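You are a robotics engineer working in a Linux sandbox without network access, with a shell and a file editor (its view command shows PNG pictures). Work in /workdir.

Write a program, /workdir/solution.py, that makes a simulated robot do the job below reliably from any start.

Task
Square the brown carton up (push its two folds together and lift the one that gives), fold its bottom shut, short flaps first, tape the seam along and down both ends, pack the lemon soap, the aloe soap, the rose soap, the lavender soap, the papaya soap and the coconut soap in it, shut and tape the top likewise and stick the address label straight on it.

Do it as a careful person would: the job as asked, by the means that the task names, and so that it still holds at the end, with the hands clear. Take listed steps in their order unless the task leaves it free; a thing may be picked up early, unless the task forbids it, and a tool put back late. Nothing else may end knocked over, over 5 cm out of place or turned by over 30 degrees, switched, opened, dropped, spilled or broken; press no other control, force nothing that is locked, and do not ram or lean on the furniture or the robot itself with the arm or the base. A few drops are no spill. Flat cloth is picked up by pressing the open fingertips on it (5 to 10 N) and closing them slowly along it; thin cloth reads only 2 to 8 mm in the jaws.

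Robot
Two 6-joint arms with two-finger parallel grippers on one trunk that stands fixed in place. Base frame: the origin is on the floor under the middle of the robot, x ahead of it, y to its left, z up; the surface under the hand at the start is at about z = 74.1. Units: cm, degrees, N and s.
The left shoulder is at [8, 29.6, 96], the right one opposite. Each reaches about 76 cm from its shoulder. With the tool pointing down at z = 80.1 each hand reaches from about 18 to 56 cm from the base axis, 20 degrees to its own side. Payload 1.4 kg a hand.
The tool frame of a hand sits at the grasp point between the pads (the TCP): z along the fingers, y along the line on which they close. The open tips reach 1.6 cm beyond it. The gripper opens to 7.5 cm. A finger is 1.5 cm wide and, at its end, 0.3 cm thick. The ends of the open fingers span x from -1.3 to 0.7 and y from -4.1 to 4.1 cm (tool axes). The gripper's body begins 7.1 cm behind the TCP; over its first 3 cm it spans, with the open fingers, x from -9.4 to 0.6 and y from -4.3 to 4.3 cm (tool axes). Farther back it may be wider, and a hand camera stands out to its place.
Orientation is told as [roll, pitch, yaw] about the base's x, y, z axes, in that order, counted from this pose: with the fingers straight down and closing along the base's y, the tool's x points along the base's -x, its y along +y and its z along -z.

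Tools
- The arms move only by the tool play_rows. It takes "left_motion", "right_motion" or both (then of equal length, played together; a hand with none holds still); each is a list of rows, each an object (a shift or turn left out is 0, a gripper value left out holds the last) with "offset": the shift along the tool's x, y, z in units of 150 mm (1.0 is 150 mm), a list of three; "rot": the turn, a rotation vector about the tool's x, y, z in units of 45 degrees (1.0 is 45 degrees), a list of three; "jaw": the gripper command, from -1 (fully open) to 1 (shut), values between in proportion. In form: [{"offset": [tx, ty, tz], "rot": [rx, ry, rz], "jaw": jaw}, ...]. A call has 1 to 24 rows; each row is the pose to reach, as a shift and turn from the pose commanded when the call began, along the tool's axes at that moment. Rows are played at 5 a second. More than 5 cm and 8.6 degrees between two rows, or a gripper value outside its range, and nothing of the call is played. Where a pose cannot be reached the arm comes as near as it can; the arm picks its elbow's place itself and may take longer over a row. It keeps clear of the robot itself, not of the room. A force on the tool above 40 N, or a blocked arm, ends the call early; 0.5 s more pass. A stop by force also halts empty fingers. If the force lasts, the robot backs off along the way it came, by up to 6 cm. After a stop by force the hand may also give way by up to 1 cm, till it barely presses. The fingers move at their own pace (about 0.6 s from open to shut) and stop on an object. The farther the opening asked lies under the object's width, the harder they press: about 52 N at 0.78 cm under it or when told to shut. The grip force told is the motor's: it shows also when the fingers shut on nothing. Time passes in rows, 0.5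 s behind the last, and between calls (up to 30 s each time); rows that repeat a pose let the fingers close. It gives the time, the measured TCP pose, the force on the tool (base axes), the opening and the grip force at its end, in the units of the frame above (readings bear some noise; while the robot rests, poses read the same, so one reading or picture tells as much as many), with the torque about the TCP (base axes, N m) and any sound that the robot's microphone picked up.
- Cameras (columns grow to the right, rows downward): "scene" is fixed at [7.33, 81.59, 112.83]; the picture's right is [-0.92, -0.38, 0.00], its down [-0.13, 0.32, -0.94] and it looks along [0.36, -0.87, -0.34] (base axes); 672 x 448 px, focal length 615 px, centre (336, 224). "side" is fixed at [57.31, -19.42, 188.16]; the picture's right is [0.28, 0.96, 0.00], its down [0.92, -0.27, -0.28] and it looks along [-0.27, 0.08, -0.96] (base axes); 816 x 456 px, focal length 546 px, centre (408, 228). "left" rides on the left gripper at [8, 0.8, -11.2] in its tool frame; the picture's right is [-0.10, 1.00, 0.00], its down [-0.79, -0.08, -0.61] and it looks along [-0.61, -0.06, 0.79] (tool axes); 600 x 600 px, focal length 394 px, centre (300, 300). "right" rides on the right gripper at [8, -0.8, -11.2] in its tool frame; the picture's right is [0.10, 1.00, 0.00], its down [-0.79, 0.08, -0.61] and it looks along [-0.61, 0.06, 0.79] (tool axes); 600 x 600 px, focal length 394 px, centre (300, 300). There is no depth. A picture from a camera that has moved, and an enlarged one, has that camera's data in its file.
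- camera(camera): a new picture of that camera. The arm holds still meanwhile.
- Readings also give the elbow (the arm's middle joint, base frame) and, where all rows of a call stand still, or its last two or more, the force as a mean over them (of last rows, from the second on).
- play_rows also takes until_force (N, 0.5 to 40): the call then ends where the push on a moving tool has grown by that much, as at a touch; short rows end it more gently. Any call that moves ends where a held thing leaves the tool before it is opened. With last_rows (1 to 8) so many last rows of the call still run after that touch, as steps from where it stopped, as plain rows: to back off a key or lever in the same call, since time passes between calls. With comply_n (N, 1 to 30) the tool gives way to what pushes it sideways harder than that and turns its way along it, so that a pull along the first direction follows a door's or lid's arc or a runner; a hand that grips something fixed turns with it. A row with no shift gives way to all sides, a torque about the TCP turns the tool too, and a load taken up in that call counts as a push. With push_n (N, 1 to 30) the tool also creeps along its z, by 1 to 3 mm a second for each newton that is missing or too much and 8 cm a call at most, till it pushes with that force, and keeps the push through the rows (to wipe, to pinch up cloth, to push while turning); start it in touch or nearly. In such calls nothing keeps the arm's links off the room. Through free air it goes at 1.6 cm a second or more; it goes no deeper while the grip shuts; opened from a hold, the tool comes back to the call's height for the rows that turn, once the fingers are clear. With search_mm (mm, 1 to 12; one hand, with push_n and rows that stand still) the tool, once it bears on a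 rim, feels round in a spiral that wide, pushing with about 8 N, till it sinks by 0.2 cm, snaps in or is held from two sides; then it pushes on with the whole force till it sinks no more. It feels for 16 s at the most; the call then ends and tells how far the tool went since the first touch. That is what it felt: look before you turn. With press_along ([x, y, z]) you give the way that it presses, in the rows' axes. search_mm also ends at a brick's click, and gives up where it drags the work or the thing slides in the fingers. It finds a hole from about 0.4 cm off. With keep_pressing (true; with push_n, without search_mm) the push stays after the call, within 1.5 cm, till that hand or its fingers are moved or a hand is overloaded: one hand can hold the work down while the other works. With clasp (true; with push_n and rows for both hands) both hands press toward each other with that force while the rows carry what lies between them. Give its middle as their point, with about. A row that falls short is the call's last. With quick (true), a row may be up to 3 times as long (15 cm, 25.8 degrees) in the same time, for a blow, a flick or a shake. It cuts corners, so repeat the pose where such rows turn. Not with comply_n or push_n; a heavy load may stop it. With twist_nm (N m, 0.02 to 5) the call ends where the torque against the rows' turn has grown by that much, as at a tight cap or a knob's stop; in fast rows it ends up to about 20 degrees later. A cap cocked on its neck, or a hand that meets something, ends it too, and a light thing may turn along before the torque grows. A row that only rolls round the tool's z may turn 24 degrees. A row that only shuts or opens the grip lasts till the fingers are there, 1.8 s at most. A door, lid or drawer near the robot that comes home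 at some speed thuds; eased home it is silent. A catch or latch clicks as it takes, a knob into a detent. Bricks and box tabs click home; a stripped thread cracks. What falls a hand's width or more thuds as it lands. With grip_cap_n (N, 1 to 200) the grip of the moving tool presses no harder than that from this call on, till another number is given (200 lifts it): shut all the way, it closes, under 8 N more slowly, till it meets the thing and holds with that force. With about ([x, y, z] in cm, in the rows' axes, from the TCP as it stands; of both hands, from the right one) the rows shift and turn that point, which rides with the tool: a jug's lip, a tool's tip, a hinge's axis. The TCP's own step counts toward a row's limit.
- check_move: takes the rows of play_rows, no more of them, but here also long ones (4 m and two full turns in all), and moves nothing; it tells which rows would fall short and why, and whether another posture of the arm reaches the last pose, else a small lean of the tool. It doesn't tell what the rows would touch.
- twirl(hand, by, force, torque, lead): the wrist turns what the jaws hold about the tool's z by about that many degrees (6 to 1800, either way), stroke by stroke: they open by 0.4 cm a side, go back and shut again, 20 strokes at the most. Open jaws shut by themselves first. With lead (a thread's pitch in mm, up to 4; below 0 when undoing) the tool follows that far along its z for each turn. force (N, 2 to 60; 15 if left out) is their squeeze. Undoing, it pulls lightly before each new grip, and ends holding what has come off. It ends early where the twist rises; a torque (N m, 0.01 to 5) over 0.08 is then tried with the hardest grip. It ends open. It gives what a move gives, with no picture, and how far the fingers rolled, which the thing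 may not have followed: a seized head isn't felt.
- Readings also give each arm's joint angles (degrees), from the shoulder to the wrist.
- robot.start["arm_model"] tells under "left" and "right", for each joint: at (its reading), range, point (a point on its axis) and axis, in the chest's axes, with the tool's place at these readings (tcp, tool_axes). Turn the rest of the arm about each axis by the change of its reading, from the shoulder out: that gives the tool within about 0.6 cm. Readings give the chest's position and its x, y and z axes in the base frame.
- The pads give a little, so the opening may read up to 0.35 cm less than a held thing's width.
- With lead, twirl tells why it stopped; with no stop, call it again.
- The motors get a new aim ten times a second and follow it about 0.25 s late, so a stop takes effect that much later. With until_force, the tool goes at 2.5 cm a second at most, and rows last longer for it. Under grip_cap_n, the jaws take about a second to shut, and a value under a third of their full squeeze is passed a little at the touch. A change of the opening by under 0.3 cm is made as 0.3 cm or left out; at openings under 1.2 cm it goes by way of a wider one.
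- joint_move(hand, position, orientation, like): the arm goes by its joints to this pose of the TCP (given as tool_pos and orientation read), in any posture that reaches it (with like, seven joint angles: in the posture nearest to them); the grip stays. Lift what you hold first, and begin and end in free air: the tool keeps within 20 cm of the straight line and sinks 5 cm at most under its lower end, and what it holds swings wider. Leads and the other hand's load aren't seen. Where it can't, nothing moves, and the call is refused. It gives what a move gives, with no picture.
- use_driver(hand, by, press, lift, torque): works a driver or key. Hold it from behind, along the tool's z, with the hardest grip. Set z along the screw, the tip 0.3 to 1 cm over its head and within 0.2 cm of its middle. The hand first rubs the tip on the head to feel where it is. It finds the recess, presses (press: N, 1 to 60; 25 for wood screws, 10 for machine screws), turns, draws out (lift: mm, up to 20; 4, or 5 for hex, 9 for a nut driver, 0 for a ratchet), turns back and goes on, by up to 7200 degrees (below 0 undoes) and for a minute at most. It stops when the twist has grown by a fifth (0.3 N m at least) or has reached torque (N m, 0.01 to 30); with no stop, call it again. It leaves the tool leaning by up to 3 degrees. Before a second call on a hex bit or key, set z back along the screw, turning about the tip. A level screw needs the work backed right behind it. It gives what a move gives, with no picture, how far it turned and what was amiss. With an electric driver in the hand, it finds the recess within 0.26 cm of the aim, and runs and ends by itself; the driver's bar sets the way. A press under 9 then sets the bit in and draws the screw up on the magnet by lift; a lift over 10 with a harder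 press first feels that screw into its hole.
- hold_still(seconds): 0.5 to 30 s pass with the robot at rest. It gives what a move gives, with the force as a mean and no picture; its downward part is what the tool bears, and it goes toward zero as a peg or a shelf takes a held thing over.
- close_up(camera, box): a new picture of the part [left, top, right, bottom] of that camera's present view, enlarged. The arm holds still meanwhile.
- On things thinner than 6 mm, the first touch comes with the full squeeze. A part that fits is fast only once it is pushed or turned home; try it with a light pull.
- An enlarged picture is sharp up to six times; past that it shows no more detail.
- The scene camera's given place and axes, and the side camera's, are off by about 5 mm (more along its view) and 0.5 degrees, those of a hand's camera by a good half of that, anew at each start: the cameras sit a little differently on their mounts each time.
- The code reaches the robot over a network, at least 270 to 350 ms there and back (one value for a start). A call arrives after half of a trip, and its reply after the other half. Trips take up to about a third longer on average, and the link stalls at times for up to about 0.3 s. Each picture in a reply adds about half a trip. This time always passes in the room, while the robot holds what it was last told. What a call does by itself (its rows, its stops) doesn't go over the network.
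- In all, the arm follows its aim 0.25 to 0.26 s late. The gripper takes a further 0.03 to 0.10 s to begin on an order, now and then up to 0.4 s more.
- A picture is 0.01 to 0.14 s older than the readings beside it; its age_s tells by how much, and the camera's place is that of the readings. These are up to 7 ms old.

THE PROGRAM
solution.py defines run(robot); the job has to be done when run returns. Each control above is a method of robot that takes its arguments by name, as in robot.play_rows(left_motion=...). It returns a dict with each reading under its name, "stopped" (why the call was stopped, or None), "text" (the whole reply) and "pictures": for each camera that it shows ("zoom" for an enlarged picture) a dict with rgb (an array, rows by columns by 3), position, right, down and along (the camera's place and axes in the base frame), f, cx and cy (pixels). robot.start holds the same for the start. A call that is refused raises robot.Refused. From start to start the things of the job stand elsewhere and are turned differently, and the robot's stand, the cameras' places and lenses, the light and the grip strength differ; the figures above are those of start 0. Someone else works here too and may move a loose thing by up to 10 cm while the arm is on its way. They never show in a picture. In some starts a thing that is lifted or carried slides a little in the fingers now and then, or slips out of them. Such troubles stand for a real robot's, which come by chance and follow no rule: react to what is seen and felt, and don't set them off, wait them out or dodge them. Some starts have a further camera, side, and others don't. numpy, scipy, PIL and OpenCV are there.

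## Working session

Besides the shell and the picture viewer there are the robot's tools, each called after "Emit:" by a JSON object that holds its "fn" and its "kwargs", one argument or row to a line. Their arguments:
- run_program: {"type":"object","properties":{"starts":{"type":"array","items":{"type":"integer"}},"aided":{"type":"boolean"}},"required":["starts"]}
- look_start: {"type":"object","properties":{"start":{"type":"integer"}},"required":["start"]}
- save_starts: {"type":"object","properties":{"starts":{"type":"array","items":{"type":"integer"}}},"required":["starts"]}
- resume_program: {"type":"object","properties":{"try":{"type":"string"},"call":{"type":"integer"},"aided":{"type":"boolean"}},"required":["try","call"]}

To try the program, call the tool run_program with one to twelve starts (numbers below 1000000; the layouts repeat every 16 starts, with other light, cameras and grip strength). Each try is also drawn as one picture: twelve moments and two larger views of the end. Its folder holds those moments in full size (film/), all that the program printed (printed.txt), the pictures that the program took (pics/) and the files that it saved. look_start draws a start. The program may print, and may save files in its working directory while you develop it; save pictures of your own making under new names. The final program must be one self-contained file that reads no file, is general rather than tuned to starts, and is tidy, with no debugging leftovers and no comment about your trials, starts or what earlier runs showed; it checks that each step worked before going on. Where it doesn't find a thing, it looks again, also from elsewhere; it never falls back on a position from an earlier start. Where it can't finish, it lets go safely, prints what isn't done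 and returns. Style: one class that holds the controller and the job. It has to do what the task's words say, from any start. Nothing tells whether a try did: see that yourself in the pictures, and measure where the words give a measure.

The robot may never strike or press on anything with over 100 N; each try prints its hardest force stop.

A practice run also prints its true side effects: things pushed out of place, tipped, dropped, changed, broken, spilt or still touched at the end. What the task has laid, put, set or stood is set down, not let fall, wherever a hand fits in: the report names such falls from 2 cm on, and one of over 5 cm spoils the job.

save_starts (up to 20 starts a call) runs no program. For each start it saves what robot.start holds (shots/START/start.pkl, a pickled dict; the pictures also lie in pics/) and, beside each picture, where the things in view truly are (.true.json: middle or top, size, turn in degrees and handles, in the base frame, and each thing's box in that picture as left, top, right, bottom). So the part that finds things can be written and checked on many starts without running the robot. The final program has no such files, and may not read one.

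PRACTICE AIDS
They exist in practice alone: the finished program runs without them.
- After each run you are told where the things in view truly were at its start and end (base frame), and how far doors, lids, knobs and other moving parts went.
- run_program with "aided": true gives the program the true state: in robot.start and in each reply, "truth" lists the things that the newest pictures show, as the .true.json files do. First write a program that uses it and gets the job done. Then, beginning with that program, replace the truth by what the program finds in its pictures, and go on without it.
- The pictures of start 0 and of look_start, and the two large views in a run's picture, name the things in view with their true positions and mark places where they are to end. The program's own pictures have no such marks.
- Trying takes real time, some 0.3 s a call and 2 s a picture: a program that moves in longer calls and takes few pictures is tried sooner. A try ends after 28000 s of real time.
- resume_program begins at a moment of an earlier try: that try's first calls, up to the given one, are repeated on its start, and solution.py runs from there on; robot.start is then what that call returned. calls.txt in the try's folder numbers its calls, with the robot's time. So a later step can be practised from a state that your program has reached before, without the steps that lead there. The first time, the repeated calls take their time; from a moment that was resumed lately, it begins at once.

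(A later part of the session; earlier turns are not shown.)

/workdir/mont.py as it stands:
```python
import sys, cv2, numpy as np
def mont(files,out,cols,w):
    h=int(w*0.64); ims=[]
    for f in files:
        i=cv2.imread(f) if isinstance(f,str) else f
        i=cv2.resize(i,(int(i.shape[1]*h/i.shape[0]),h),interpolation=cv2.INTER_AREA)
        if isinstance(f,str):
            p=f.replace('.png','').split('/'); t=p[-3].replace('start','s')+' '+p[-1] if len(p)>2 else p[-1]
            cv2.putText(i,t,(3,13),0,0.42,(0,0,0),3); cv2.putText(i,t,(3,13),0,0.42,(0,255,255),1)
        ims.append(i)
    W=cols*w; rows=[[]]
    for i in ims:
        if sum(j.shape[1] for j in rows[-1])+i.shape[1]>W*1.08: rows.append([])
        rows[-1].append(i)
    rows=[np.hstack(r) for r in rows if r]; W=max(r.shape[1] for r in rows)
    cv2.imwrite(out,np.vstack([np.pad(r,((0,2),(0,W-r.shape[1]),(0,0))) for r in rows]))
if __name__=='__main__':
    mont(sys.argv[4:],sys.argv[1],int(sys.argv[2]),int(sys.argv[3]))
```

Emit:
{"fn": "run_program", "kwargs": {
  "starts": [60,61,62,50,51,49],
  "aided": true
}}

```text
start 60: the program ran to its end; ended at 1252 s after 579 calls; force stops 0; side effects: none; picture: runs/083_start60/film.png
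truly, at the start (base frame, cm): brown carton middle [36.4, 8.6, 75.2], turned -91.0 degrees; lemon soap middle [29.6, 29.0, 77.5], turned -9.0 degrees; brown carton inside top [31.9, 8.7, 83.4], turned -91.0 degrees; aloe soap middle [39.1, 27.4, 77.5], turned -9.0 degrees; rose soap middle [31.4, 39.8, 77.5], turned -9.0 degrees; lavender soap middle [40.9, 38.3, 77.5], turned -9.0 degrees; papaya soap middle [33.2, 50.7, 77.5], turned -9.0 degrees; coconut soap middle [42.7, 49.1, 77.5], turned -9.0 degrees; address label middle [39.1, -42.4, 83.7], turned -91.0 degrees; brown carton front bottom flap middle [27.3, 8.8, 75.2], turned to 0.0 degrees (shut 90.0, open 0.0); brown carton left bottom flap middle [27.7, 11.8, 75.9], turned to 0.0 degrees (shut 90.0, open 0.0); soap board middle [36.0, 38.4, 75.6], turned -9.0 degrees; brown carton left wall middle [36.5, 11.6, 75.9], turned to 2.0 degrees (shut 90.0, open 0.0); brown carton back bottom flap middle [26.9, -7.2, 76.2], turned to 0.0 degrees (shut 90.0, open 0.0); brown carton back wall middle [36.0, -7.4, 76.2], turned to 178.0 degrees (shut 90.0, open 0.0); brown carton left top flap middle [45.2, 11.4, 75.9], turned to 0.0 degrees (shut 90.0, open 0.0)
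truly, at the end (base frame, cm): brown carton middle [47.1, -33.2, 87.5], turned 30.0 degrees; lemon soap middle [29.6, 29.0, 77.5], turned -9.0 degrees; brown carton inside top [56.4, -33.0, 87.8], turned 30.0 degrees; aloe soap middle [39.1, 27.4, 77.5], turned -9.0 degrees; rose soap middle [31.4, 39.8, 77.5], turned -9.0 degrees; lavender soap middle [40.9, 38.3, 77.5], turned -9.0 degrees; papaya soap middle [33.2, 50.7, 77.5], turned -9.0 degrees; coconut soap middle [42.7, 49.1, 77.5], turned -9.0 degrees; address label middle [39.1, -42.4, 83.7], turned -91.0 degrees; brown carton front top flap middle [42.6, -25.2, 87.5], turned to 1.3 degrees (shut 90.0, open 0.0); brown carton left top flap middle [49.5, -21.8, 98.7], turned to 0.4 degrees (shut 90.0, open 0.0); red tape gun middle [24.3, -37.0, 79.1], turned 58.0 degrees; brown carton left wall middle [53.8, -29.4, 98.7], turned to 87.6 degrees (shut 90.0, open 0.0); label feeder middle [41.7, -42.5, 79.9], turned -91.0 degrees; soap board middle [36.0, 38.4, 75.6], turned -9.0 degrees; packing tool board middle [37.8, -36.0, 75.6], turned -91.0 degrees
truly, parts that move: brown carton front bottom flap turns from 90 (shut) to 0 (open) degrees: 0 at the start, -0.5 to 90.4 on the way, 52.4 at the end; brown carton left bottom flap turns from 90 (shut) to 0 (open) degrees: 0 at the start, 0 to 154.1 on the way, 91.7 at the end; brown carton left wall turns from 90 (shut) to 0 (open) degrees: 2 at the start, 2 to 135 on the way, 87.6 at the end; brown carton back bottom flap turns from 90 (shut) to 0 (open) degrees: 0 at the start, -7.1 to 90.4 on the way, 52.4 at the end; brown carton back wall turns from 90 (shut) to 0 (open) degrees: 178 at the start, 45 to 178 on the way, 92.4 at the end; brown carton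 left top flap turns from 90 (shut) to 0 (open) degrees: 0 at the start, 0 to 8.2 on the way, 0.4 at the end; brown carton back top flap turns from 90 (shut) to 0 (open) degrees: 0 at the start, 0 to 1 on the way, 1 at the end; brown carton front top flap turns from 90 (shut) to 0 (open) degrees: 0 at the start, 0 to 1.5 on the way, 1.3 at the end
tape: a pose is out of reach
tape: the tape isn't cut
recover: the carton can't be made out
recover: the carton can't be made out
recover: the carton can't be made out
recover: the carton can't be made out
recover: the carton can't be made out
drag: the carton has moved
recover: the carton can't be made out
Stopped: recover keeps failing. Not done: the bottom, the lemon soap, the aloe soap, the rose soap, the lavender soap, the papaya soap, the coconut soap, the top, the label.

start 61: the program ran to its end; ended at 2066 s after 991 calls; force stops 1, the hardest at 40 N; side effects: none; picture: runs/083_start61/film.png
truly, at the start (base frame, cm): brown carton middle [40.9, 5.7, 74.8], turned -88.0 degrees; lemon soap middle [32.9, 26.7, 77.3], turned 8.0 degrees; brown carton inside top [36.4, 5.5, 83.0], turned -88.0 degrees; aloe soap middle [41.2, 27.9, 77.3], turned 8.0 degrees; rose soap middle [31.5, 37.0, 77.3], turned 8.0 degrees; lavender soap middle [39.8, 38.2, 77.3], turned 8.0 degrees; papaya soap middle [30.0, 47.3, 77.3], turned 8.0 degrees; coconut soap middle [38.3, 48.5, 77.3], turned 8.0 degrees; address label middle [46.5, -45.1, 83.3], turned -88.0 degrees; soap board middle [35.7, 37.0, 75.2], turned 8.0 degrees; brown carton front bottom flap middle [31.8, 5.4, 74.8], turned to 0.0 degrees (shut 90.0, open 0.0); brown carton left bottom flap middle [32.1, 8.4, 75.5], turned to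 0.0 degrees (shut 90.0, open 0.0); brown carton back bottom flap middle [32.3, -10.6, 75.8], turned to 0.0 degrees (shut 90.0, open 0.0); brown carton right bottom flap middle [32.8, -13.6, 75.1], turned to -0.0 degrees (shut 90.0, open 0.0); brown carton left wall middle [40.8, 8.7, 75.5], turned to 2.0 degrees (shut 90.0, open 0.0); brown carton back wall middle [41.4, -10.3, 75.8], turned to 178.0 degrees (shut 90.0, open 0.0)
truly, at the end (base frame, cm): brown carton middle [46.2, -2.4, 79.9], turned -47.0 degrees; lemon soap middle [47.6, -10.7, 76.9], turned 38.0 degrees; brown carton inside top [40.2, -8.0, 75.4], turned -47.0 degrees; aloe soap middle [41.4, -14.3, 76.9], turned 46.0 degrees; lavender soap middle [36.1, -8.7, 76.8], turned 41.0 degrees; papaya soap middle [44.5, -8.2, 79.9], turned 31.0 degrees; coconut soap middle [39.5, -11.8, 79.9], turned -140.0 degrees; address label middle [35.4, -8.4, 85.2], turned 42.0 degrees; soap board middle [35.7, 37.0, 75.2], turned 8.0 degrees; brown carton back top flap middle [37.3, -10.9, 84.9], turned to 90.2 degrees (shut 90.0, open 0.0); red tape gun middle [44.1, -31.2, 78.6], turned 3.0 degrees; brown carton back wall middle [34.3, -13.6, 79.9], turned to 90.2 degrees (shut 90.0, open 0.0); brown carton right top flap middle [45.1, -13.2, 84.6], turned to 89.9 degrees (shut 90.0, open 0.0); packing tool board middle [44.8, -38.7, 75.2], turned -88.0 degrees; brown carton right wall middle [47.9, -16.2, 79.9], turned to 89.8 degrees (shut 90.0, open 0.0); label feeder middle [49.1, -45.0, 79.5], turned -88.0 degrees
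truly, parts that move: brown carton front bottom flap turns from 90 (shut) to 0 (open) degrees: 0 at the start, 0 to 90.5 on the way, 90 at the end; brown carton left bottom flap turns from 90 (shut) to 0 (open) degrees: 0 at the start, -1.2 to 158.9 on the way, 89.7 at the end; brown carton back bottom flap turns from 90 (shut) to 0 (open) degrees: 0 at the start, -7.3 to 90.4 on the way, 90 at the end; brown carton right bottom flap turns from 90 (shut) to 0 (open) degrees: -0 at the start, -2 to 152.2 on the way, 89.7 at the end; brown carton left wall turns from 90 (shut) to 0 (open) degrees: 2 at the start, 2 to 135 on the way, 89.8 at the end; brown carton back wall turns from 90 (shut) to 0 (open) degrees: 178 at the start, 45 to 178 on the way, 90.2 at the end; brown carton left top flap turns from 90 (shut) to 0 (open) degrees: 0 at the start, -0.7 to 138.2 on the way, 89.9 at the end; brown carton front top flap turns from 90 (shut) to 0 (open) degrees: 0 at the start, -0.4 to 90.3 on the way, 90.2 at the end
open_tube: stopped in row 14 (left hand): the force on the tool passed its limit at 40 N (the readings are from after the stop); the commanded pose is now the measured one
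pack: the fingers missed the papaya
pack: the papaya has moved

start 62: the program ran to its end; ended at 1738 s after 804 calls; force stops 0; side effects: rose soap was let fall 2 cm into its place; picture: runs/083_start62/film.png
truly, at the start (base frame, cm): brown carton middle [44.8, 6.3, 75.2], turned -96.0 degrees; lemon soap middle [48.5, 46.8, 77.7], turned -123.0 degrees; brown carton inside top [40.3, 6.7, 83.4], turned -96.0 degrees; aloe soap middle [43.2, 38.7, 77.7], turned -123.0 degrees; rose soap middle [57.1, 41.2, 77.7], turned -123.0 degrees; lavender soap middle [51.8, 33.1, 77.7], turned -123.0 degrees; papaya soap middle [65.6, 35.6, 77.7], turned -123.0 degrees; coconut soap middle [60.3, 27.5, 77.7], turned -123.0 degrees; address label middle [42.0, -45.5, 83.7], turned -95.0 degrees; brown carton back bottom flap middle [34.0, -8.7, 76.2], turned to 0.0 degrees (shut 90.0, open 0.0); brown carton front bottom flap middle [35.7, 7.2, 75.2], turned to 0.0 degrees (shut 90.0, open 0.0); brown carton left bottom flap middle [36.4, 10.2, 75.9], turned to 0.0 degrees (shut 90.0, open 0.0); brown carton back wall middle [43.1, -9.6, 76.2], turned to 178.0 degrees (shut 90.0, open 0.0); brown carton left wall middle [45.1, 9.3, 75.9], turned to 2.0 degrees (shut 90.0, open 0.0); brown carton back top flap middle [52.2, -10.6, 76.2], turned to 0.0 degrees (shut 90.0, open 0.0); brown carton front top flap middle [53.8, 5.3, 75.2], turned to 0.0 degrees (shut 90.0, open 0.0)
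truly, at the end (base frame, cm): brown carton middle [41.8, 6.7, 80.3], turned -45.0 degrees; lemon soap middle [42.9, -0.7, 77.3], turned -132.0 degrees; brown carton inside top [36.0, 0.9, 75.8], turned -45.0 degrees; aloe soap middle [37.9, -5.4, 77.3], turned -135.0 degrees; rose soap middle [36.7, 4.9, 77.2], turned -133.0 degrees; lavender soap middle [31.8, 0.3, 77.3], turned -135.0 degrees; papaya soap middle [37.8, 1.9, 80.3], turned -115.0 degrees; coconut soap middle [48.1, 23.2, 76.6], turned -120.0 degrees; address label middle [42.0, -45.5, 83.7], turned -95.0 degrees; red tape gun middle [26.8, -40.7, 79.1], turned 55.0 degrees; brown carton left top flap middle [28.3, 8.6, 89.1], turned to 1.4 degrees (shut 90.0, open 0.0); packing tool board middle [41.0, -39.0, 75.6], turned -95.0 degrees; brown carton back top flap middle [30.5, -5.1, 89.4], turned to 0.9 degrees (shut 90.0, open 0.0); label feeder middle [44.6, -45.8, 79.9], turned -95.0 degrees; brown carton front top flap middle [41.8, 6.7, 89.4], turned to -0.1 degrees (shut 90.0, open 0.0); brown carton right top flap middle [44.1, -7.1, 89.1], turned to -0.5 degrees (shut 90.0, open 0.0)
truly, parts that move: brown carton back bottom flap turns from 90 (shut) to 0 (open) degrees: 0 at the start, -7.1 to 90.4 on the way, 90.1 at the end; brown carton front bottom flap turns from 90 (shut) to 0 (open) degrees: 0 at the start, -1.4 to 90.4 on the way, 90.1 at the end; brown carton left bottom flap turns from 90 (shut) to 0 (open) degrees: 0 at the start, 0 to 157.1 on the way, 89.8 at the end; brown carton back wall turns from 90 (shut) to 0 (open) degrees: 178 at the start, 45 to 178 on the way, 91.1 at the end; brown carton left wall turns from 90 (shut) to 0 (open) degrees: 2 at the start, 2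 to 135 on the way, 88.9 at the end; brown carton back top flap turns from 90 (shut) to 0 (open) degrees: 0 at the start, 0 to 1.3 on the way, 0.9 at the end; brown carton front top flap turns from 90 (shut) to 0 (open) degrees: 0 at the start, -0.1 to 1.6 on the way, -0.1 at the end; brown carton left top flap turns from 90 (shut) to 0 (open) degrees: 0 at the start, 0 to 1.5 on the way, 1.4 at the end
pack: something holds the hand up
pack: something holds the hand up
recover: stopped in row 19 (left hand): the held thing left the tool; the commanded pose is now the measured one
pack: the fingers missed the coconut
pack: the coconut has moved
pack: the fingers missed the coconut
pack: the fingers missed the coconut
pack: the fingers missed the coconut
pack: the fingers missed the coconut
Stopped: recover keeps failing. Not done: the coconut soap, the top, the label.

start 50: the program ran to its end; ended at 1444 s after 726 calls; force stops 0; side effects: none; picture: runs/083_start50/film.png
truly, at the start (base frame, cm): brown carton middle [36.7, 3.7, 75.1], turned -76.0 degrees; lemon soap middle [55.4, 43.3, 77.6], turned 154.0 degrees; brown carton inside top [32.4, 2.5, 83.3], turned -76.0 degrees; aloe soap middle [47.7, 47.1, 77.6], turned 154.0 degrees; rose soap middle [51.0, 34.2, 77.6], turned 154.0 degrees; lavender soap middle [43.3, 38.0, 77.6], turned 154.0 degrees; papaya soap middle [46.5, 25.2, 77.6], turned 154.0 degrees; coconut soap middle [38.8, 28.9, 77.6], turned 154.0 degrees; address label middle [41.7, -47.0, 83.6], turned -92.0 degrees; brown carton front bottom flap middle [27.9, 1.4, 75.1], turned to 0.0 degrees (shut 90.0, open 0.0); brown carton left bottom flap middle [27.5, 4.4, 75.8], turned to 0.0 degrees (shut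 90.0, open 0.0); brown carton back bottom flap middle [31.8, -14.1, 76.1], turned to 0.0 degrees (shut 90.0, open 0.0); brown carton left wall middle [36.0, 6.6, 75.8], turned to 2.0 degrees (shut 90.0, open 0.0); brown carton back wall middle [40.7, -11.8, 76.1], turned to 178.0 degrees (shut 90.0, open 0.0); brown carton left top flap middle [44.5, 8.7, 75.8], turned to 0.0 degrees (shut 90.0, open 0.0); brown carton front top flap middle [45.6, 5.9, 75.1], turned to 0.0 degrees (shut 90.0, open 0.0)
truly, at the end (base frame, cm): brown carton middle [33.9, -15.8, 88.1], turned -48.0 degrees; lemon soap middle [55.4, 43.3, 77.6], turned 154.0 degrees; brown carton inside top [39.9, -10.3, 92.6], turned -48.0 degrees; aloe soap middle [47.7, 47.1, 77.6], turned 154.0 degrees; rose soap middle [51.0, 34.2, 77.6], turned 154.0 degrees; lavender soap middle [43.3, 38.0, 77.6], turned 154.0 degrees; papaya soap middle [46.5, 25.2, 77.6], turned 154.0 degrees; coconut soap middle [38.8, 28.9, 77.6], turned 154.0 degrees; address label middle [41.7, -47.0, 83.6], turned -92.0 degrees; brown carton front bottom flap middle [36.9, -13.0, 93.1], turned to 90.4 degrees (shut 90.0, open 0.0); red tape gun middle [27.4, -41.4, 78.9], turned 59.0 degrees; brown carton right bottom flap middle [45.0, -15.7, 92.7], turned to 91.1 degrees (shut 90.0, open 0.0); brown carton right wall middle [47.6, -18.8, 88.1], turned to 87.9 degrees (shut 90.0, open 0.0); brown carton front top flap middle [33.9, -15.7, 79.0], turned to 1.4 degrees (shut 90.0, open 0.0); brown carton left bottom flap middle [35.2, -5.3, 92.5], turned to 94.3 degrees (shut 90.0, open 0.0); packing tool board middle [40.4, -40.5, 75.5], turned -92.0 degrees
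truly, parts that move: brown carton front bottom flap turns from 90 (shut) to 0 (open) degrees: 0 at the start, 0 to 90.4 on the way, 90.4 at the end; brown carton left bottom flap turns from 90 (shut) to 0 (open) degrees: 0 at the start, -0.2 to 154.9 on the way, 94.3 at the end; brown carton back bottom flap turns from 90 (shut) to 0 (open) degrees: 0 at the start, -6.7 to 90.3 on the way, 90.3 at the end; brown carton left wall turns from 90 (shut) to 0 (open) degrees: 2 at the start, 2 to 135 on the way, 87.9 at the end; brown carton back wall turns from 90 (shut) to 0 (open) degrees: 178 at the start, 45 to 178 on the way, 92.1 at the end; brown carton left top flap turns from 90 (shut) to 0 (open) degrees: 0 at the start, 0 to 0 on the way, 0 at the end; brown carton front top flap turns from 90 (shut) to 0 (open) degrees: 0 at the start, 0 to 1.4 on the way, 1.4 at the end; brown carton right top flap turns from 90 (shut) to 0 (open) degrees: -0 at the start, -0 to -0 on the way, -0 at the end
tape: a pose is out of reach
tape: a pose is out of reach
tape: a pose is out of reach
tape: a pose is out of reach
tape: a pose is out of reach
tape: a pose is out of reach
tape: a pose is out of reach
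tape: a pose is out of reach
Stopped: tape keeps failing. Not done: the bottom, the lemon soap, the aloe soap, the rose soap, the lavender soap, the papaya soap, the coconut soap, the top, the label.

start 51: the program ran to its end; ended at 1957 s after 952 calls; force stops 0; side effects: none; picture: runs/083_start51/film.png
truly, at the start (base frame, cm): brown carton middle [43.3, 10.5, 74.8], turned -99.0 degrees; lemon soap middle [63.7, 38.4, 77.2], turned 95.0 degrees; brown carton inside top [38.8, 11.2, 83.0], turned -99.0 degrees; aloe soap middle [62.9, 47.3, 77.2], turned 95.0 degrees; rose soap middle [53.7, 37.4, 77.2], turned 95.0 degrees; lavender soap middle [52.9, 46.4, 77.2], turned 95.0 degrees; papaya soap middle [43.7, 36.5, 77.2], turned 95.0 degrees; coconut soap middle [42.9, 45.5, 77.2], turned 95.0 degrees; address label middle [51.0, -40.3, 83.2], turned -88.0 degrees; brown carton back bottom flap middle [31.8, -3.9, 75.7], turned to 0.0 degrees (shut 90.0, open 0.0); brown carton right bottom flap middle [31.8, -7.0, 75.1], turned to -0.0 degrees (shut 90.0, open 0.0); brown carton front bottom flap middle [34.2, 11.9, 74.8], turned to 0.0 degrees (shut 90.0, open 0.0); brown carton left bottom flap middle [35.1, 14.8, 75.5], turned to 0.0 degrees (shut 90.0, open 0.0); brown carton back wall middle [40.9, -5.3, 75.7], turned to 178.0 degrees (shut 90.0, open 0.0); brown carton right wall middle [40.4, -8.3, 75.1], turned to 2.0 degrees (shut 90.0, open 0.0); brown carton left wall middle [43.7, 13.5, 75.5], turned to 2.0 degrees (shut 90.0, open 0.0)
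truly, at the end (base frame, cm): brown carton middle [47.8, 3.3, 79.8], turned -43.0 degrees; lemon soap middle [50.2, -2.4, 76.9], turned 47.0 degrees; brown carton inside top [42.3, -2.7, 75.4], turned -43.0 degrees; aloe soap middle [44.5, -9.1, 76.9], turned 47.0 degrees; rose soap middle [44.5, 2.7, 76.8], turned 47.0 degrees; lavender soap middle [38.2, -3.6, 76.9], turned 48.0 degrees; papaya soap middle [44.0, -2.7, 77.6], turned 137.0 degrees; coconut soap middle [41.3, -6.2, 80.1], turned 47.0 degrees; address label middle [38.0, -3.4, 85.1], turned 47.0 degrees; brown carton back wall middle [36.7, -8.7, 79.8], turned to 89.9 degrees (shut 90.0, open 0.0); red tape gun middle [48.9, -26.4, 78.6], turned 4.0 degrees; brown carton back top flap middle [39.5, -5.7, 84.9], turned to 90.2 degrees (shut 90.0, open 0.0); packing tool board middle [49.3, -33.9, 75.2], turned -88.0 degrees; label feeder middle [53.6, -40.2, 79.5], turned -88.0 degrees; brown carton right top flap middle [47.5, -7.5, 84.5], turned to 89.9 degrees (shut 90.0, open 0.0); brown carton left wall middle [34.1, 4.9, 79.8], turned to 90.1 degrees (shut 90.0, open 0.0)
truly, parts that move: brown carton back bottom flap turns from 90 (shut) to 0 (open) degrees: 0 at the start, -7.2 to 90.6 on the way, 90 at the end; brown carton right bottom flap turns from 90 (shut) to 0 (open) degrees: -0 at the start, -0.8 to 157.3 on the way, 89.7 at the end; brown carton front bottom flap turns from 90 (shut) to 0 (open) degrees: 0 at the start, 0 to 90.5 on the way, 90 at the end; brown carton left bottom flap turns from 90 (shut) to 0 (open) degrees: 0 at the start, -1.1 to 153.6 on the way, 89.7 at the end; brown carton back wall turns from 90 (shut) to 0 (open) degrees: 178 at the start, 45 to 178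 on the way, 89.9 at the end; brown carton right wall turns from 90 (shut) to 0 (open) degrees: 2 at the start, 2 to 135 on the way, 90.1 at the end; brown carton left wall turns from 90 (shut) to 0 (open) degrees: 2 at the start, 2 to 135 on the way, 90.1 at the end; brown carton left top flap turns from 90 (shut) to 0 (open) degrees: 0 at the start, 0 to 136.8 on the way, 89.9 at the end
shift_gun: the gun has moved

start 49: the program ran to its end; ended at 1478 s after 774 calls; force stops 0; side effects: none; picture: runs/083_start49/film.png
truly, at the start (base frame, cm): brown carton middle [48.4, -2.2, 75.5], turned -97.0 degrees; lemon soap middle [60.5, 26.4, 77.8], turned 79.0 degrees; brown carton inside top [44.0, -1.7, 83.7], turned -97.0 degrees; aloe soap middle [62.3, 35.5, 77.8], turned 79.0 degrees; rose soap middle [50.5, 28.4, 77.8], turned 79.0 degrees; lavender soap middle [52.3, 37.5, 77.8], turned 79.0 degrees; papaya soap middle [40.5, 30.5, 77.8], turned 79.0 degrees; coconut soap middle [42.4, 39.5, 77.8], turned 79.0 degrees; address label middle [48.8, -55.4, 83.9], turned -89.0 degrees; brown carton front bottom flap middle [39.4, -1.1, 75.5], turned to 0.0 degrees (shut 90.0, open 0.0); brown carton left bottom flap middle [40.1, 1.8, 76.2], turned to 0.0 degrees (shut 90.0, open 0.0); brown carton back bottom flap middle [37.4, -17.0, 76.4], turned to 0.0 degrees (shut 90.0, open 0.0); brown carton right bottom flap middle [37.4, -20.0, 75.8], turned to -0.0 degrees (shut 90.0, open 0.0); brown carton left wall middle [48.8, 0.8, 76.2], turned to 2.0 degrees (shut 90.0, open 0.0); brown carton back wall middle [46.5, -18.1, 76.4], turned to 178.0 degrees (shut 90.0, open 0.0); brown carton right wall middle [46.1, -21.1,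 75.8], turned to 2.0 degrees (shut 90.0, open 0.0)
truly, at the end (base frame, cm): brown carton middle [34.0, -15.5, 88.5], turned -48.0 degrees; lemon soap middle [60.5, 26.4, 77.8], turned 79.0 degrees; brown carton inside top [40.1, -10.0, 92.9], turned -48.0 degrees; aloe soap middle [62.3, 35.5, 77.8], turned 79.0 degrees; rose soap middle [50.5, 28.4, 77.8], turned 79.0 degrees; lavender soap middle [52.3, 37.5, 77.8], turned 79.0 degrees; papaya soap middle [40.5, 30.5, 77.8], turned 79.0 degrees; coconut soap middle [42.4, 39.5, 77.8], turned 79.0 degrees; address label middle [48.8, -55.4, 83.9], turned -89.0 degrees; brown carton front bottom flap middle [37.1, -12.8, 93.5], turned to 90.7 degrees (shut 90.0, open 0.0); brown carton right bottom flap middle [44.9, -15.3, 92.7], turned to 96.0 degrees (shut 90.0, open 0.0); brown carton right wall middle [47.6, -18.3, 88.5], turned to 89.7 degrees (shut 90.0, open 0.0); brown carton front top flap middle [34.1, -15.5, 79.3], turned to 1.2 degrees (shut 90.0, open 0.0); red tape gun middle [44.0, -40.0, 79.3], turned 45.0 degrees; brown carton left bottom flap middle [35.3, -4.7, 92.7], turned to 96.7 degrees (shut 90.0, open 0.0); brown carton back bottom flap middle [43.2, -7.3, 93.5], turned to 90.6 degrees (shut 90.0, open 0.0)
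truly, parts that move: brown carton front bottom flap turns from 90 (shut) to 0 (open) degrees: 0 at the start, -1 to 90.7 on the way, 90.7 at the end; brown carton left bottom flap turns from 90 (shut) to 0 (open) degrees: 0 at the start, -0.1 to 158.7 on the way, 96.7 at the end; brown carton back bottom flap turns from 90 (shut) to 0 (open) degrees: 0 at the start, -6.1 to 90.7 on the way, 90.6 at the end; brown carton right bottom flap turns from 90 (shut) to 0 (open) degrees: -0 at the start, -1.3 to 154.2 on the way, 96 at the end; brown carton left wall turns from 90 (shut) to 0 (open) degrees: 2 at the start, 2 to 135 on the way, 89.7 at the end; brown carton back wall turns from 90 (shut) to 0 (open) degrees: 178 at the start, 45 to 178 on the way, 90.3 at the end; brown carton right wall turns from 90 (shut) to 0 (open) degrees: 2 at the start, 2 to 135 on the way, 89.7 at the end; brown carton back top flap turns from 90 (shut) to 0 (open) degrees: 0 at the start, 0 to 0 on the way, 0 at the end
tape: a pose is out of reach
tape: a pose is out of reach
tape: a pose is out of reach
tape: a pose is out of reach
tape: a pose is out of reach
tape: a pose is out of reach
tape: a pose is out of reach
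tape: a pose is out of reach
Stopped: tape keeps failing. Not done: the bottom, the lemon soap, the aloe soap, the rose soap, the lavender soap, the papaya soap, the coconut soap, the top, the label.
```

```bash
cd /workdir; for r in 49 50 60; do grep -n -B3 "TROUBLE" runs/083_start$r/log.txt | head -9 | cut -c1-420; echo; done; cat lg.sh tr.sh tmp/gap.py
```

```text
280-#341 GUN [-4.6  1.2 65.   0.5 -6. ] roller [-4.9  0.3  0.9] believed [-4.5  0.4  0.9] slope 65 axis [-0.2 -0.1] carton moved [ 0.1  0.  -0.1] 0
281-  !! gap arms 0.2
282-#343 t713 tape<attempt |L [35.6 -4.7 95.8] e[5.3 -5.9 9.4] F[-1 1 0] w7.5 left hand out of reach, approached as far as the arm can: row 1 (row 1: the arm would meet the other arm; short by 2.2 cm and 0.0 degrees) 
283:#343 TROUBLE a pose is out of reach
--
333-#400 GUN [-4.6  1.2 65.   0.5 -6. ] roller [-5.   0.1  0.8] believed [-4.7  0.3  0.6] slope 65 axis [-0.3 -0.2] carton moved [ 0.1  0.  -0.1] 0
334-  !! gap arms 0.2
335-#402 t816 tape<attempt |L [35.7 -5. 95.8] e[5.3 -6.3 9.5] F[0 1 -1] w7.5 left hand out of reach, approached as far as the arm can: row 1 (row 1: the arm would meet the other arm; short by 2.2 cm and 0.0 degrees) 
336:#402 TROUBLE a pose is out of reach

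283-#321 GUN [-4.6  1.2 65.   0.5 -6. ] roller [-4.8  0.5  0.9] believed [-4.5  0.4  0.6] slope 65 axis [0.5 0.9] carton moved [-0.1 -0.1 -0.1] 0
284-  !! gap arms 0.2
285-#323 t703 tape<attempt |L [35.9 -5.3 95.4] e[5.2 -6.2 9.2] F[0 1 -1] w7.5 left hand out of reach, approached as far as the arm can: row 1 (row 1: the arm would meet the other arm; short by 2.1 cm and 0.0 degrees) 
286:#323 TROUBLE a pose is out of reach
--
336-#377 GUN [-4.6  1.2 65.   0.5 -6. ] roller [-4.9  0.7  0.9] believed [-4.5  0.4  0.6] slope 65 axis [0.8 0.9] carton moved [-0.  -0.1 -0.1] 0
337-  !! gap arms 0.2
338-#379 t803 tape<attempt |L [35.8 -5.2 95.7] e[5.2 -6.1 9.5] F[0 0 0] w7.5 left hand out of reach, approached as far as the arm can: row 1 (row 1: the arm would meet the other arm; short by 2.1 cm and 0.0 degrees) 
339:#379 TROUBLE a pose is out of reach

258-#316 t690 settle<steer |R [21.5 -44.2 81. ] e[0.2 -0.2 2.1] F[0 -1 0] w5.5 right hand out of reach, approached as far as the arm can: row 1 (row 1: the arm would meet the robot's body; short by 0.9 cm and 0.0 degrees) 
259-#317 t691 settle<steer |R [21.5 -44.2 81. ] e[0.2 -0.4 2.9] F[0 0 0] w5.5 right hand out of reach, approached as far as the arm can: row 1 (row 1: the arm would meet the robot's body; short by 0.9 cm and 0.0 degrees) 
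260-#321 t695 pick_up<take_gun |R [21.5 -44.2 81. ] e[0.2 -0.4 2.9] F[-1 0 1] w5.5 right hand out of reach, approached as far as the arm can: row 1 (row 1: the arm would meet the robot's body; short by 0.6 cm and 0.0 degrees) 
261:#321 TROUBLE a pose is out of reach
--
328-#396 GUN [ 13.3  -3.5  60.  -16.    0. ] roller [  6.5   9.2 -25.9] believed [-4.5 10.7  1.3] slope -63 axis [ 9.7 -1.2] carton moved [ 17.9 -28.4  -5.9] -72
329-#397 t821 roll<<genexpr> |R [30.2 -1. 106.7] e[-0.2 0.3 -0. ] F[0 0 -4] w2.2 |L [35. 9.8 87.8] e[0.3 -0.3 0.3] F[1 1 0] w0.0  
330-#398 GUN [ 13.3  -3.5  60.  -20.    0. ] roller [-10.1   9.3  11.5] believed [-7.5 13.9  4.6] slope 106 axis [-14.    8.3] carton moved [ 11.8 -19.6  -6.1] -99
331:#398 TROUBLE the tape isn't cut

#!/bin/bash
# lg.sh RUNDIR FROM [TO] [PATTERN-to-drop] : compact log lines between two call numbers
d=$(ls -d /workdir/runs/$1* | tail -1)
awk -v a=$2 -v b=${3:-9999} '{ if (match($0,/^#[0-9]+/)) n=substr($0,2,RLENGTH-1)+0; if (n>=a && n<=b) print }' $d/log.txt | grep -vE "${4:-travel<|hold_still|settle<}" | sed -E 's/ +/ /g; s/\[ /[/g; s/ \]/]/g; s/([0-9])\.([] ])/\1\2/g; s/-0([] ])/0\1/g; s/ (top|bot)\[(\? \? \? \?|0 0 0 0)\]//g; s/ z\[0 0 -?57.3\]//; s/ f\[\]//; s/<run//' | cut -c1-${CUT:-200}
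#!/bin/bash
# tr.sh RUN [K] [LINES] [drop] : the log lines before the K-th TROUBLE
/workdir/lg.sh $1 0 9999 "${4:-hold_still}" | sed -E 's/ (bot|top)\[90 90 90 90\]//; s/<attempt//; s/ t[0-9]+ / /' | awk -v k=${2:-1} '{print} /TROUBLE/{if(++c==k) exit}' | tail -${3:-8}
import sys; sys.path.insert(0,'/workdir/dev')
from hook import *
run=sys.argv[1]
for n in range(int(sys.argv[2]),int(sys.argv[3])+1):
    try: d=pickle.load(open(f'/workdir/runs/{run}/st/{n}.pkl','rb'))
    except Exception: continue
    o=[]
    for k in('command','reading'):
        B=[arm_balls(h,arm_joints(h,d[k][h])[0],d['opening'][h],np.zeros((0,4))) for h in SIDE]
        G=norm(B[0][0][:,None]-B[1][0][None])-B[0][1][:,None]-B[1][1]
        i,j=np.unravel_index(G.argmin(),G.shape); o+=[round(G.min(),1),i,j]
    print(n,o,arm_joints('left',d['command']['left'])[0])
```

```bash
cd /workdir && python3 tmp/gap.py 083_start49 338 344; python3 tmp/q.py 083_start49 338 344 left; grep -n "gap arms" -A1 runs/083_start61/log.txt runs/083_start51/log.txt runs/083_start62/log.txt | cut -c1-330; ls runs/083_start49/im | head -40
```

```text
338 [20.3, 48, 25, 16.9, 23, 38] [ 51.2  18.  110.1  28.7  91.2   3.9]
339 [7.8, 48, 25, 4.8, 48, 27] [ 51.2  18.  110.1  29.1  91.2   3.9]
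340 [6.5, 48, 6, 3.2, 48, 27] [ 51.2  18.  110.1  29.1  91.2   3.9]
341 [6.5, 48, 6, 3.2, 48, 27] [ 51.2  18.  110.1  29.1  91.2   3.9]
342 [1.4, 48, 11, 3.0, 48, 27] [ 51.1   9.9 103.4  18.8  91.9   3.8]
343 [1.3, 48, 11, 2.9, 48, 27] [ 51.2   7.8 101.2  23.1  92.    3.8]
344 [7.1, 48, 3, 5.5, 48, 3] [ 51.2   7.8 101.2  23.1  92.    3.8]
338 cmd [ 51.2  18.  110.1  28.7  91.2   3.9] lag [ -0.1  -6.2  -4.4 -10.8   0.2   0.2] P [30.2 -0.  86.9] [34.8 -5.4 95.7] F [-2.9  2.8 19. ]
339 cmd [ 51.2  18.  110.1  29.1  91.2   3.9] lag [ -0.1  -6.3  -4.2 -11.5   0.2   0.1] P [30.1  0.1 86.9] [34.7 -5.5 95.6] F [-2.2  2.6 19.5]
340 cmd [ 51.2  18.  110.1  29.1  91.2   3.9] lag [ -0.1  -6.3  -4.2 -11.5   0.2   0.1] P [30.1  0.1 86.9] [34.7 -5.5 95.6] F [-2.8  3.2 18.9]
341 cmd [ 51.2  18.  110.1  29.1  91.2   3.9] lag [ -0.1  -6.3  -4.2 -11.5   0.2   0.1] P [30.1  0.1 86.9] [34.7 -5.5 95.6] F [-2.8  3.2 18.9]
342 cmd [ 51.1   9.9 103.4  18.8  91.9   3.8] lag [-0.3  1.2  1.5 -1.4 -0.   0.1] P [35.3 -5.9 98.4] [35.4 -5.7 96.8] F [-0.6  2.  -0.5]
343 cmd [ 51.2   7.8 101.2  23.1  92.    3.8] lag [-0.2  3.3  3.7 -5.8 -0.   0.1] P [ 34.8  -5.3 100.5] [35.3 -5.7 96.8] F [-1.   0.6 -0.1]
344 cmd [ 51.2   7.8 101.2  23.1  92.    3.8] lag [-0.2  3.3  3.7 -5.8 -0.   0.1] P [ 34.8  -5.3 100.5] [35.3 -5.7 96.8] F [ 0.3  0.5 -0.8]
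runs/083_start61/log.txt:295:  !! gap arms 0.2
runs/083_start61/log.txt-296-#355 t761 tape<attempt |L [33.5 -4. 99.6] e[0.1 0.1 -0.6] F[0 -1 0] w7.5  
--
runs/083_start61/log.txt:759:  !! gap arms 0.4
runs/083_start61/log.txt-760-#866 t1813 tape<attempt |L [34.4 -2.3 91.9] e[-0.1 0.2 -0.7] F[0 0 0] w7.5  
--
runs/083_start51/log.txt:282:  !! gap arms 0.1
runs/083_start51/log.txt-283-#340 t726 tape<attempt |L [35.5 0.6 100.1] e[0.1 -0. -0.7] F[0 0 -1] w7.5  
--
runs/083_start51/log.txt:632:  !! gap arms 0.8
runs/083_start51/log.txt-633-#719 t1483 unfold<tuck_top |L [34.5 -1.3 92.1] e[-0. 0.1 -0.8] F[0 0 -1] w0.0  
--
runs/083_start51/log.txt:727:  !! gap arms 0.2
runs/083_start51/log.txt-728-#831 t1715 tape<attempt |L [37.1 2.4 92.4] e[-0.1 0.3 -0.8] F[0 0 -2] w7.5  
--
runs/083_start62/log.txt:275:  !! gap arms 0.2
runs/083_start62/log.txt-276-#337 t743 tape<attempt |L [34.8 -3.1 100.5] e[0.1 -0. -0.7] F[1 1 -2] w7.5  
073_scene_pop.pkl
073_scene_pop.png
076_scene_held.pkl
076_scene_held.png
097_scene_grip.pkl
097_scene_grip.png
100_scene_stands.pkl
100_scene_stands.png
117_side_sheared.pkl
117_side_sheared.png
144_scene_twisted.pkl
144_scene_twisted.png
167_scene_twisted.pkl
167_scene_twisted.png
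196_scene_bent.pkl
196_scene_bent.png
219_scene_twisted.pkl
219_scene_twisted.png
243_scene_twisted.pkl
243_scene_twisted.png
273_scene_bent.pkl
273_scene_bent.png
326_scene_tape.pkl
326_scene_tape.png
328_scene_tape.pkl
328_scene_tape.png
330_scene_tape.pkl
330_scene_tape.png
332_scene_tape.pkl
332_scene_tape.png
334_scene_tape.pkl
334_scene_tape.png
335_scene_tape.pkl
335_scene_tape.png
337_scene_tape.pkl
337_scene_tape.png
338_scene_tape.pkl
338_scene_tape.png
341_scene_tape.pkl
341_scene_tape.png
```

```bash
cd /workdir && grep -h "^gun " runs/083_start*/log.txt; CUT=230 ./lg.sh 083_start60 305 398 'travel<|hold_still|roll<' | cut -c1-230 | head -70
```

```text
gun [-0.3 -4.1 37.2 15.3] 0.2
gun [ -8.  -16.8  57.5  16.3] 4.2
gun [ -3.5 -17.1  58.7  23.1] 5.6
gun [ -7.5 -15.5  60.2  13. ] 1.8
gun [ -4.  -17.   56.   17.4] 5.9
gun [ -8.  -17.4  60.7  14. ] 4.8
#310 FIT q0.83 C[39.4 -4.9 88.3] u136 sh88 bot[47 96 49 91] err[0.1 0 0] 0.3 sh0 f[1 2 0 0]
#310 STEP tape 0
#312 SEEK gun [20.3 -46 79.1 58.2] q0.99 err[0 -0.5 -0.1] 0.2
#313 t686 steer<pick_up |R [21.7 -44.1 82.1] e[0.3 0 0.3] F[0 0 1] w5.5 
#314 t688 settle<steer |R [21.5 -44 81.7] e[0.3 0.1 0.2] F[1 0 0] w5.5 
#315 t689 steer<pick_up |R [21.5 -44.2 81] e[0.2 -0.1 1.2] F[1 0 0] w5.5 right hand out of reach, approached as far as the arm can: row 2 (row 2: the arm would meet the robot's body; short by 0.9 cm and 0.0 degrees) 
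#316 t690 settle<steer |R [21.5 -44.2 81] e[0.2 -0.2 2.1] F[0 -1 0] w5.5 right hand out of reach, approached as far as the arm can: row 1 (row 1: the arm would meet the robot's body; short by 0.9 cm and 0.0 degrees) 
#317 t691 settle<steer |R [21.5 -44.2 81] e[0.2 -0.4 2.9] F[0 0 0] w5.5 right hand out of reach, approached as far as the arm can: row 1 (row 1: the arm would meet the robot's body; short by 0.9 cm and 0.0 degrees) 
#321 t695 pick_up<take_gun |R [21.5 -44.2 81] e[0.2 -0.4 2.9] F[-1 0 1] w5.5 right hand out of reach, approached as far as the arm can: row 1 (row 1: the arm would meet the robot's body; short by 0.6 cm and 0.0 degrees) 
#321 TROUBLE a pose is out of reach
#321 STEP recover
#322 t697 withdraw<free_hand |R [21.2 -44.8 93.4] e[0.1 -0.3 4.4] F[0 -1 0] w5.5 
#323 t699 withdraw<free_hand |L [32.1 20.3 108.3] e[-0.3 -0.2 -0.2] F[-1 0 -1] w0.0 
#324 joint_move 
#330 FIT q0.82 C[39.3 -4.9 88.3] u136 sh88 bot[47 96 49 90] err[0 0 0] 0.3 sh0 f[0 2 0 -1]
#330 STEP tape 0
#332 SEEK gun [20.3 -46 79.1 58.3] q0.98 err[0 -0.5 -0.1] 0.3
#333 t713 steer<pick_up |R [21.6 -44.3 82.1] e[0.2 -0.1 0.2] F[1 1 0] w5.5 
#334 t714 steer<pick_up |R [21.6 -44.3 80.7] e[0.2 -0.1 0.7] F[0 0 0] w5.5 right hand out of reach, approached as far as the arm can: row 2 (row 2: the arm would meet the robot's body; short by 0.5 cm and 0.0 degrees) 
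#335 t715 settle<steer |R [21.6 -44.3 80.7] e[0.3 -0.3 1.4] F[0 0 2] w5.5 right hand out of reach, approached as far as the arm can: row 1 (row 1: the arm would meet the robot's body; short by 0.7 cm and 1.0 degrees) 
#336 t716 settle<steer |R [21.6 -44.3 80.7] e[0.5 -0.4 2.1] F[0 0 1] w5.5 right hand out of reach, approached as far as the arm can: row 1 (row 1: the arm would meet the robot's body; short by 0.8 cm and 1.0 degrees) 
#340 t720 pick_up<take_gun |R [21.6 -44.3 80.7] e[0.5 -0.4 4] F[-1 0 1] w5.5 right hand out of reach, approached as far as the arm can: row 1 (row 1: the arm would meet the robot's body; short by 0.4 cm and 0.0 degrees) 
#341 t723 grip<pick_up |R [21.5 -44.3 80.6] e[0.4 -0.4 3.9] F[0 0 1] w2.2 
#342 t724 pick_up<take_gun |R [21.4 -44.2 84.5] e[-0.1 -0.1 3.2] F[-1 0 -5] w2.2 
#343 t727 tape<attempt |R [21.4 -44.5 96.6] e[0 -0.3 3.2] F[0 0 -5] w2.2 
#347 FIT q0.85 C[39.4 -4.9 88.3] u136 sh88 bot[47 96 49 90] err[0.1 0 0.1] 0.1 sh0
#348 t738 settle<tape |L [35.5 -1.3 103.2] e[-0.2 0.4 0] F[-1 1 0] w7.5 
#349 t742 tape<attempt |L [34.6 -0.1 94.7] e[4.4 -4.6 7.2] F[-2 2 18] w7.4 
#352 FIT q0.80 C[39.4 -4.8 88.3] u136 sh88 bot[90 90 90 90] err[0.1 0.1 0.1] 0.3 sh0
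#353 joint_move 
#355 t753 tape<attempt |R [57.3 -22.2 108.2] e[-0.1 -0.2 0.8] F[1 0 -3] w2.2 
#356 t754 settle<tape |R [57.3 -22 107.4] e[-0.1 -0.2 0.7] F[-1 0 -5] w2.2 
#357 GUN [-14.6 -5 110 0 0] roller [-14.6 -2.2 -5.2] believed [-14.5 0 -5.1] slope 110 axis [1.5 0] carton moved [-0.1 -0.2 -0.1] 0
#359 GUN [-12.6 -2.5 110 7 1] roller [-12.7 -1.5 -4.1] believed [-11.7 0.8 -3.5] slope 111 axis [1.1 1] carton moved [-0.1 -0.2 -0.1] 0
#361 GUN [-12.2 -1 102 3 2] roller [-12.5 -2.8 -0.2] believed [-11.9 -0.4 0.1] slope 102 axis [2.4 -1.1] carton moved [-0.1 -0.2 -0.1] 0
#362 t764 settle<round_edge |R [53.7 -18.2 113.2] e[1.7 -1.5 1.4] F[4 -3 -3] w2.2 
#363 GUN [-12.2 -1 102 3 2] roller [-12.6 -2.6 -0.7] believed [-12.1 -0.3 -0.5] slope 101 axis [0.9 -1.1] carton moved [-0.1 -0.2 -0.1] 0
#365 GUN [-12.1 1 96 1 2] roller [-10.9 -2.3 0.9] believed [-10.9 -0.4 1.2] slope 98 axis [-2.3 -1.1] carton moved [-0.1 -0.2 -0.1] 0
#366 t768 settle<round_edge |R [51.9 -16.7 115.5] e[0.1 0.2 -0.9] F[0 0 -5] w2.2 
#367 GUN [-12.1 1 96 1 2] roller [-11.9 -2.1 0.7] believed [-11.8 0.1 1.1] slope 96 axis [0.4 0] carton moved [-0.1 -0.2 -0.1] 0
#369 GUN [-10.3 1.3 90 1 0.5] roller [-9 -2.3 1.2] believed [-9 -0.2 1.5] slope 93 axis [-1.1 -0.2] carton moved [-0.1 -0.2 -0.1] 0
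#370 GUN [-10.3 1.3 90 1 0.5] roller [-9 -2.3 1.2] believed [-9 -0.2 1.5] slope 93 axis [-1.1 -0.2] carton moved [-0.1 -0.2 -0.1] 0
#373 GUN [-4.6 1.2 65 0.5 -6] roller [-4.6 -2 0.9] believed [-4.4 0.4 0.8] slope 66 axis [0.4 0] carton moved [-0.1 -0.2 -0.1] 0
 !! gap arms 0.2
#374 t782 tape<attempt |L [33.8 0.4 100.6] e[-0.2 0.1 -0.7] F[-1 1 -1] w7.5 
touch left [-23.6 -42 96.6] 3.3
#376 t791 tape<attempt |L [38.4 4.9 94.8] e[-0.1 -1.7 5.2] F[0 0 12] w0.0 
#379 GUN [11.4 1.2 40 1 -3] roller [12.5 -2.4 -0.4] believed [12.4 0 0] slope 43 axis [-1.5 -0.1] carton moved [-0.2 -0.3 -0.1] 0
#381 GUN [13.2 0.3 40 0.5 -0.5] roller [13.2 -2.3 -0.9] believed [13.2 0.1 -0.4] slope 41 axis [-2.2 0.9] carton moved [-0.2 -0.3 -0.1] 0
#382 t803 settle<round_edge |R [19.9 14.4 110.2] e[0.1 -0.4 -0.4] F[1 -1 -4] w2.2 
#383 GUN [13.2 0.3 40 0.5 -0.5] roller [13.2 -2.3 -0.1] believed [13.4 0 0.3] slope 40 axis [-0.5 -0.1] carton moved [-0.2 -0.3 -0.1] 0
#385 GUN [13.1 -1.5 40 0 -1] roller [13.1 -2.2 -1.7] believed [13 0.2 -1.3] slope 40 axis [-0.5 -0.1] carton moved [-0.2 -0.3 -0.1] 0
#386 GUN [13.1 -1.5 40 0 -1] roller [13.1 -2.2 -1.7] believed [13 0.2 -1.3] slope 40 axis [-0.5 -0.1] carton moved [-0.2 -0.3 -0.1] 0
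#388 GUN [12.6 -4.1 40 -7 -2] roller [12.3 -1.6 -4.4] believed [11.1 1.2 -4.1] slope 38 axis [0.2 2] carton moved [0.5 -1 0] 0
#390 GUN [13.3 -3.5 60 -7 0] roller [12.6 -1.6 -4.7] believed [11.1 1.2 -4.2] slope 55 axis [0.2 1.9] carton moved [0.5 -1 0] 0
#392 GUN [13.3 -3.5 60 -10 0] roller [12.6 2.2 -14.2] believed [1.8 5.6 -2.2] slope 12 axis [11.4 2.4] carton moved [10.6 -12.7 2.9] -1
#394 GUN [13.3 -3.5 60 -13 0] roller [12 3.1 -15.6] believed [-0.4 7.1 -0.7] slope -4 axis [15.6 0.3] carton moved [12.7 -15.4 2.8] 2
#396 GUN [13.3 -3.5 60 -16 0] roller [6.5 9.2 -25.9] believed [-4.5 10.7 1.3] slope -63 axis [9.7 -1.2] carton moved [17.9 -28.4 -5.9] -72
#398 GUN [13.3 -3.5 60 -20 0] roller [-10.1 9.3 11.5] believed [-7.5 13.9 4.6] slope 106 axis [-14 8.3] carton moved [11.8 -19.6 -6.1] -99
#398 TROUBLE the tape isn't cut
#398 STEP recover
```

```bash
cd /workdir && CUT=230 ./lg.sh 083_start60 376 393 'travel<|hold_still|GUN|settle' | cut -c1-230; python3 mont.py tmp/m.png 3 560 runs/083_start60/im/{386,388,390,392,394,396}_scene_tape.png; python3 tmp/q.py 083_start60 387 391 left
```

```text
#376 t791 tape<attempt |L [38.4 4.9 94.8] e[-0.1 -1.7 5.2] F[0 0 12] w0.0 
#378 t800 roll<tape |R [20.9 13.2 110.4] e[0.2 -0.5 0.5] F[1 0 -4] w2.2 |L [38.5 4.7 94.7] e[-0.2 -2.6 7.2] F[0 0 16] w0.0 ; snap
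#380 t801 roll<round_edge |R [20 14.2 109.5] e[0.2 -0.4 -0.5] F[0 -1 -4] w2.2 |L [38.5 4.7 94.7] e[-0.2 -2.6 7.2] F[0 0 16] w0.0 
#384 t805 roll<round_edge |R [20 14.2 108.5] e[0 -0.2 0.7] F[1 0 -4] w2.2 |L [38.6 4.8 94.7] e[0 -2.7 7.2] F[0 -1 16] w0.0 
#387 t809 roll<tape |R [20.8 13.3 104.9] e[-2.2 2.8 1.6] F[-4 4 -3] w2.2 |L [37.2 5.4 94.7] e[0 -3 7.3] F[-1 0 16] w0.0 
#389 t813 roll<<genexpr> |R [24.7 9.6 108.6] e[-2.5 3.4 0.3] F[-3 5 -5] w2.2 |L [37.2 5.4 94.7] e[0 -3 7.3] F[1 0 16] w0.0 
#391 t815 roll<<genexpr> |R [28 5.3 107.4] e[-0.1 0.7 -0.2] F[0 1 -4] w2.2 |L [36.4 8.5 88] e[-0.3 -0.3 0.6] F[0 0 0] w0.0 
#393 t817 roll<<genexpr> |R [28.4 4.2 107.5] e[-0.6 1.4 0.3] F[-1 2 -2] w2.2 |L [36.2 8.9 87.7] e[0.1 -0.3 0.3] F[-1 0 0] w0.0 
387 cmd [15.9 47.4 76.2 77.6 58.9 65.5] lag [  0.2  -4.3  -2.6   5.8 -14.6   0.1] P [37.7  8.5 87.7] [37.8  5.5 95.1] F [-1.   0.3 16. ]
388 cmd [15.9 47.4 76.2 77.6 58.9 65.5] lag [  0.2  -4.3  -2.6   5.8 -14.6   0.1] P [37.7  8.5 87.7] [37.8  5.5 95.1] F [-1.   0.3 16. ]
389 cmd [15.9 47.4 76.2 77.6 58.9 65.5] lag [  0.2  -4.3  -2.6   5.8 -14.6   0.1] P [37.7  8.5 87.7] [37.8  5.5 95.1] F [ 0.8  0.2 16. ]
390 cmd [15.9 47.4 76.2 77.6 58.9 65.5] lag [  0.2  -4.3  -2.6   5.8 -14.6   0.1] P [37.7  8.5 87.7] [37.8  5.5 95.1] F [ 0.8  0.2 16. ]
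391 cmd [15.9 47.5 76.5 79.1 59.7 65.1] lag [ 0.2 -0.7  0.2  0.7 -0.8  0.2] P [37.1  8.9 87.7] [36.8  8.6 88.3] F [ 0.4 -0.3 -0.4]
```

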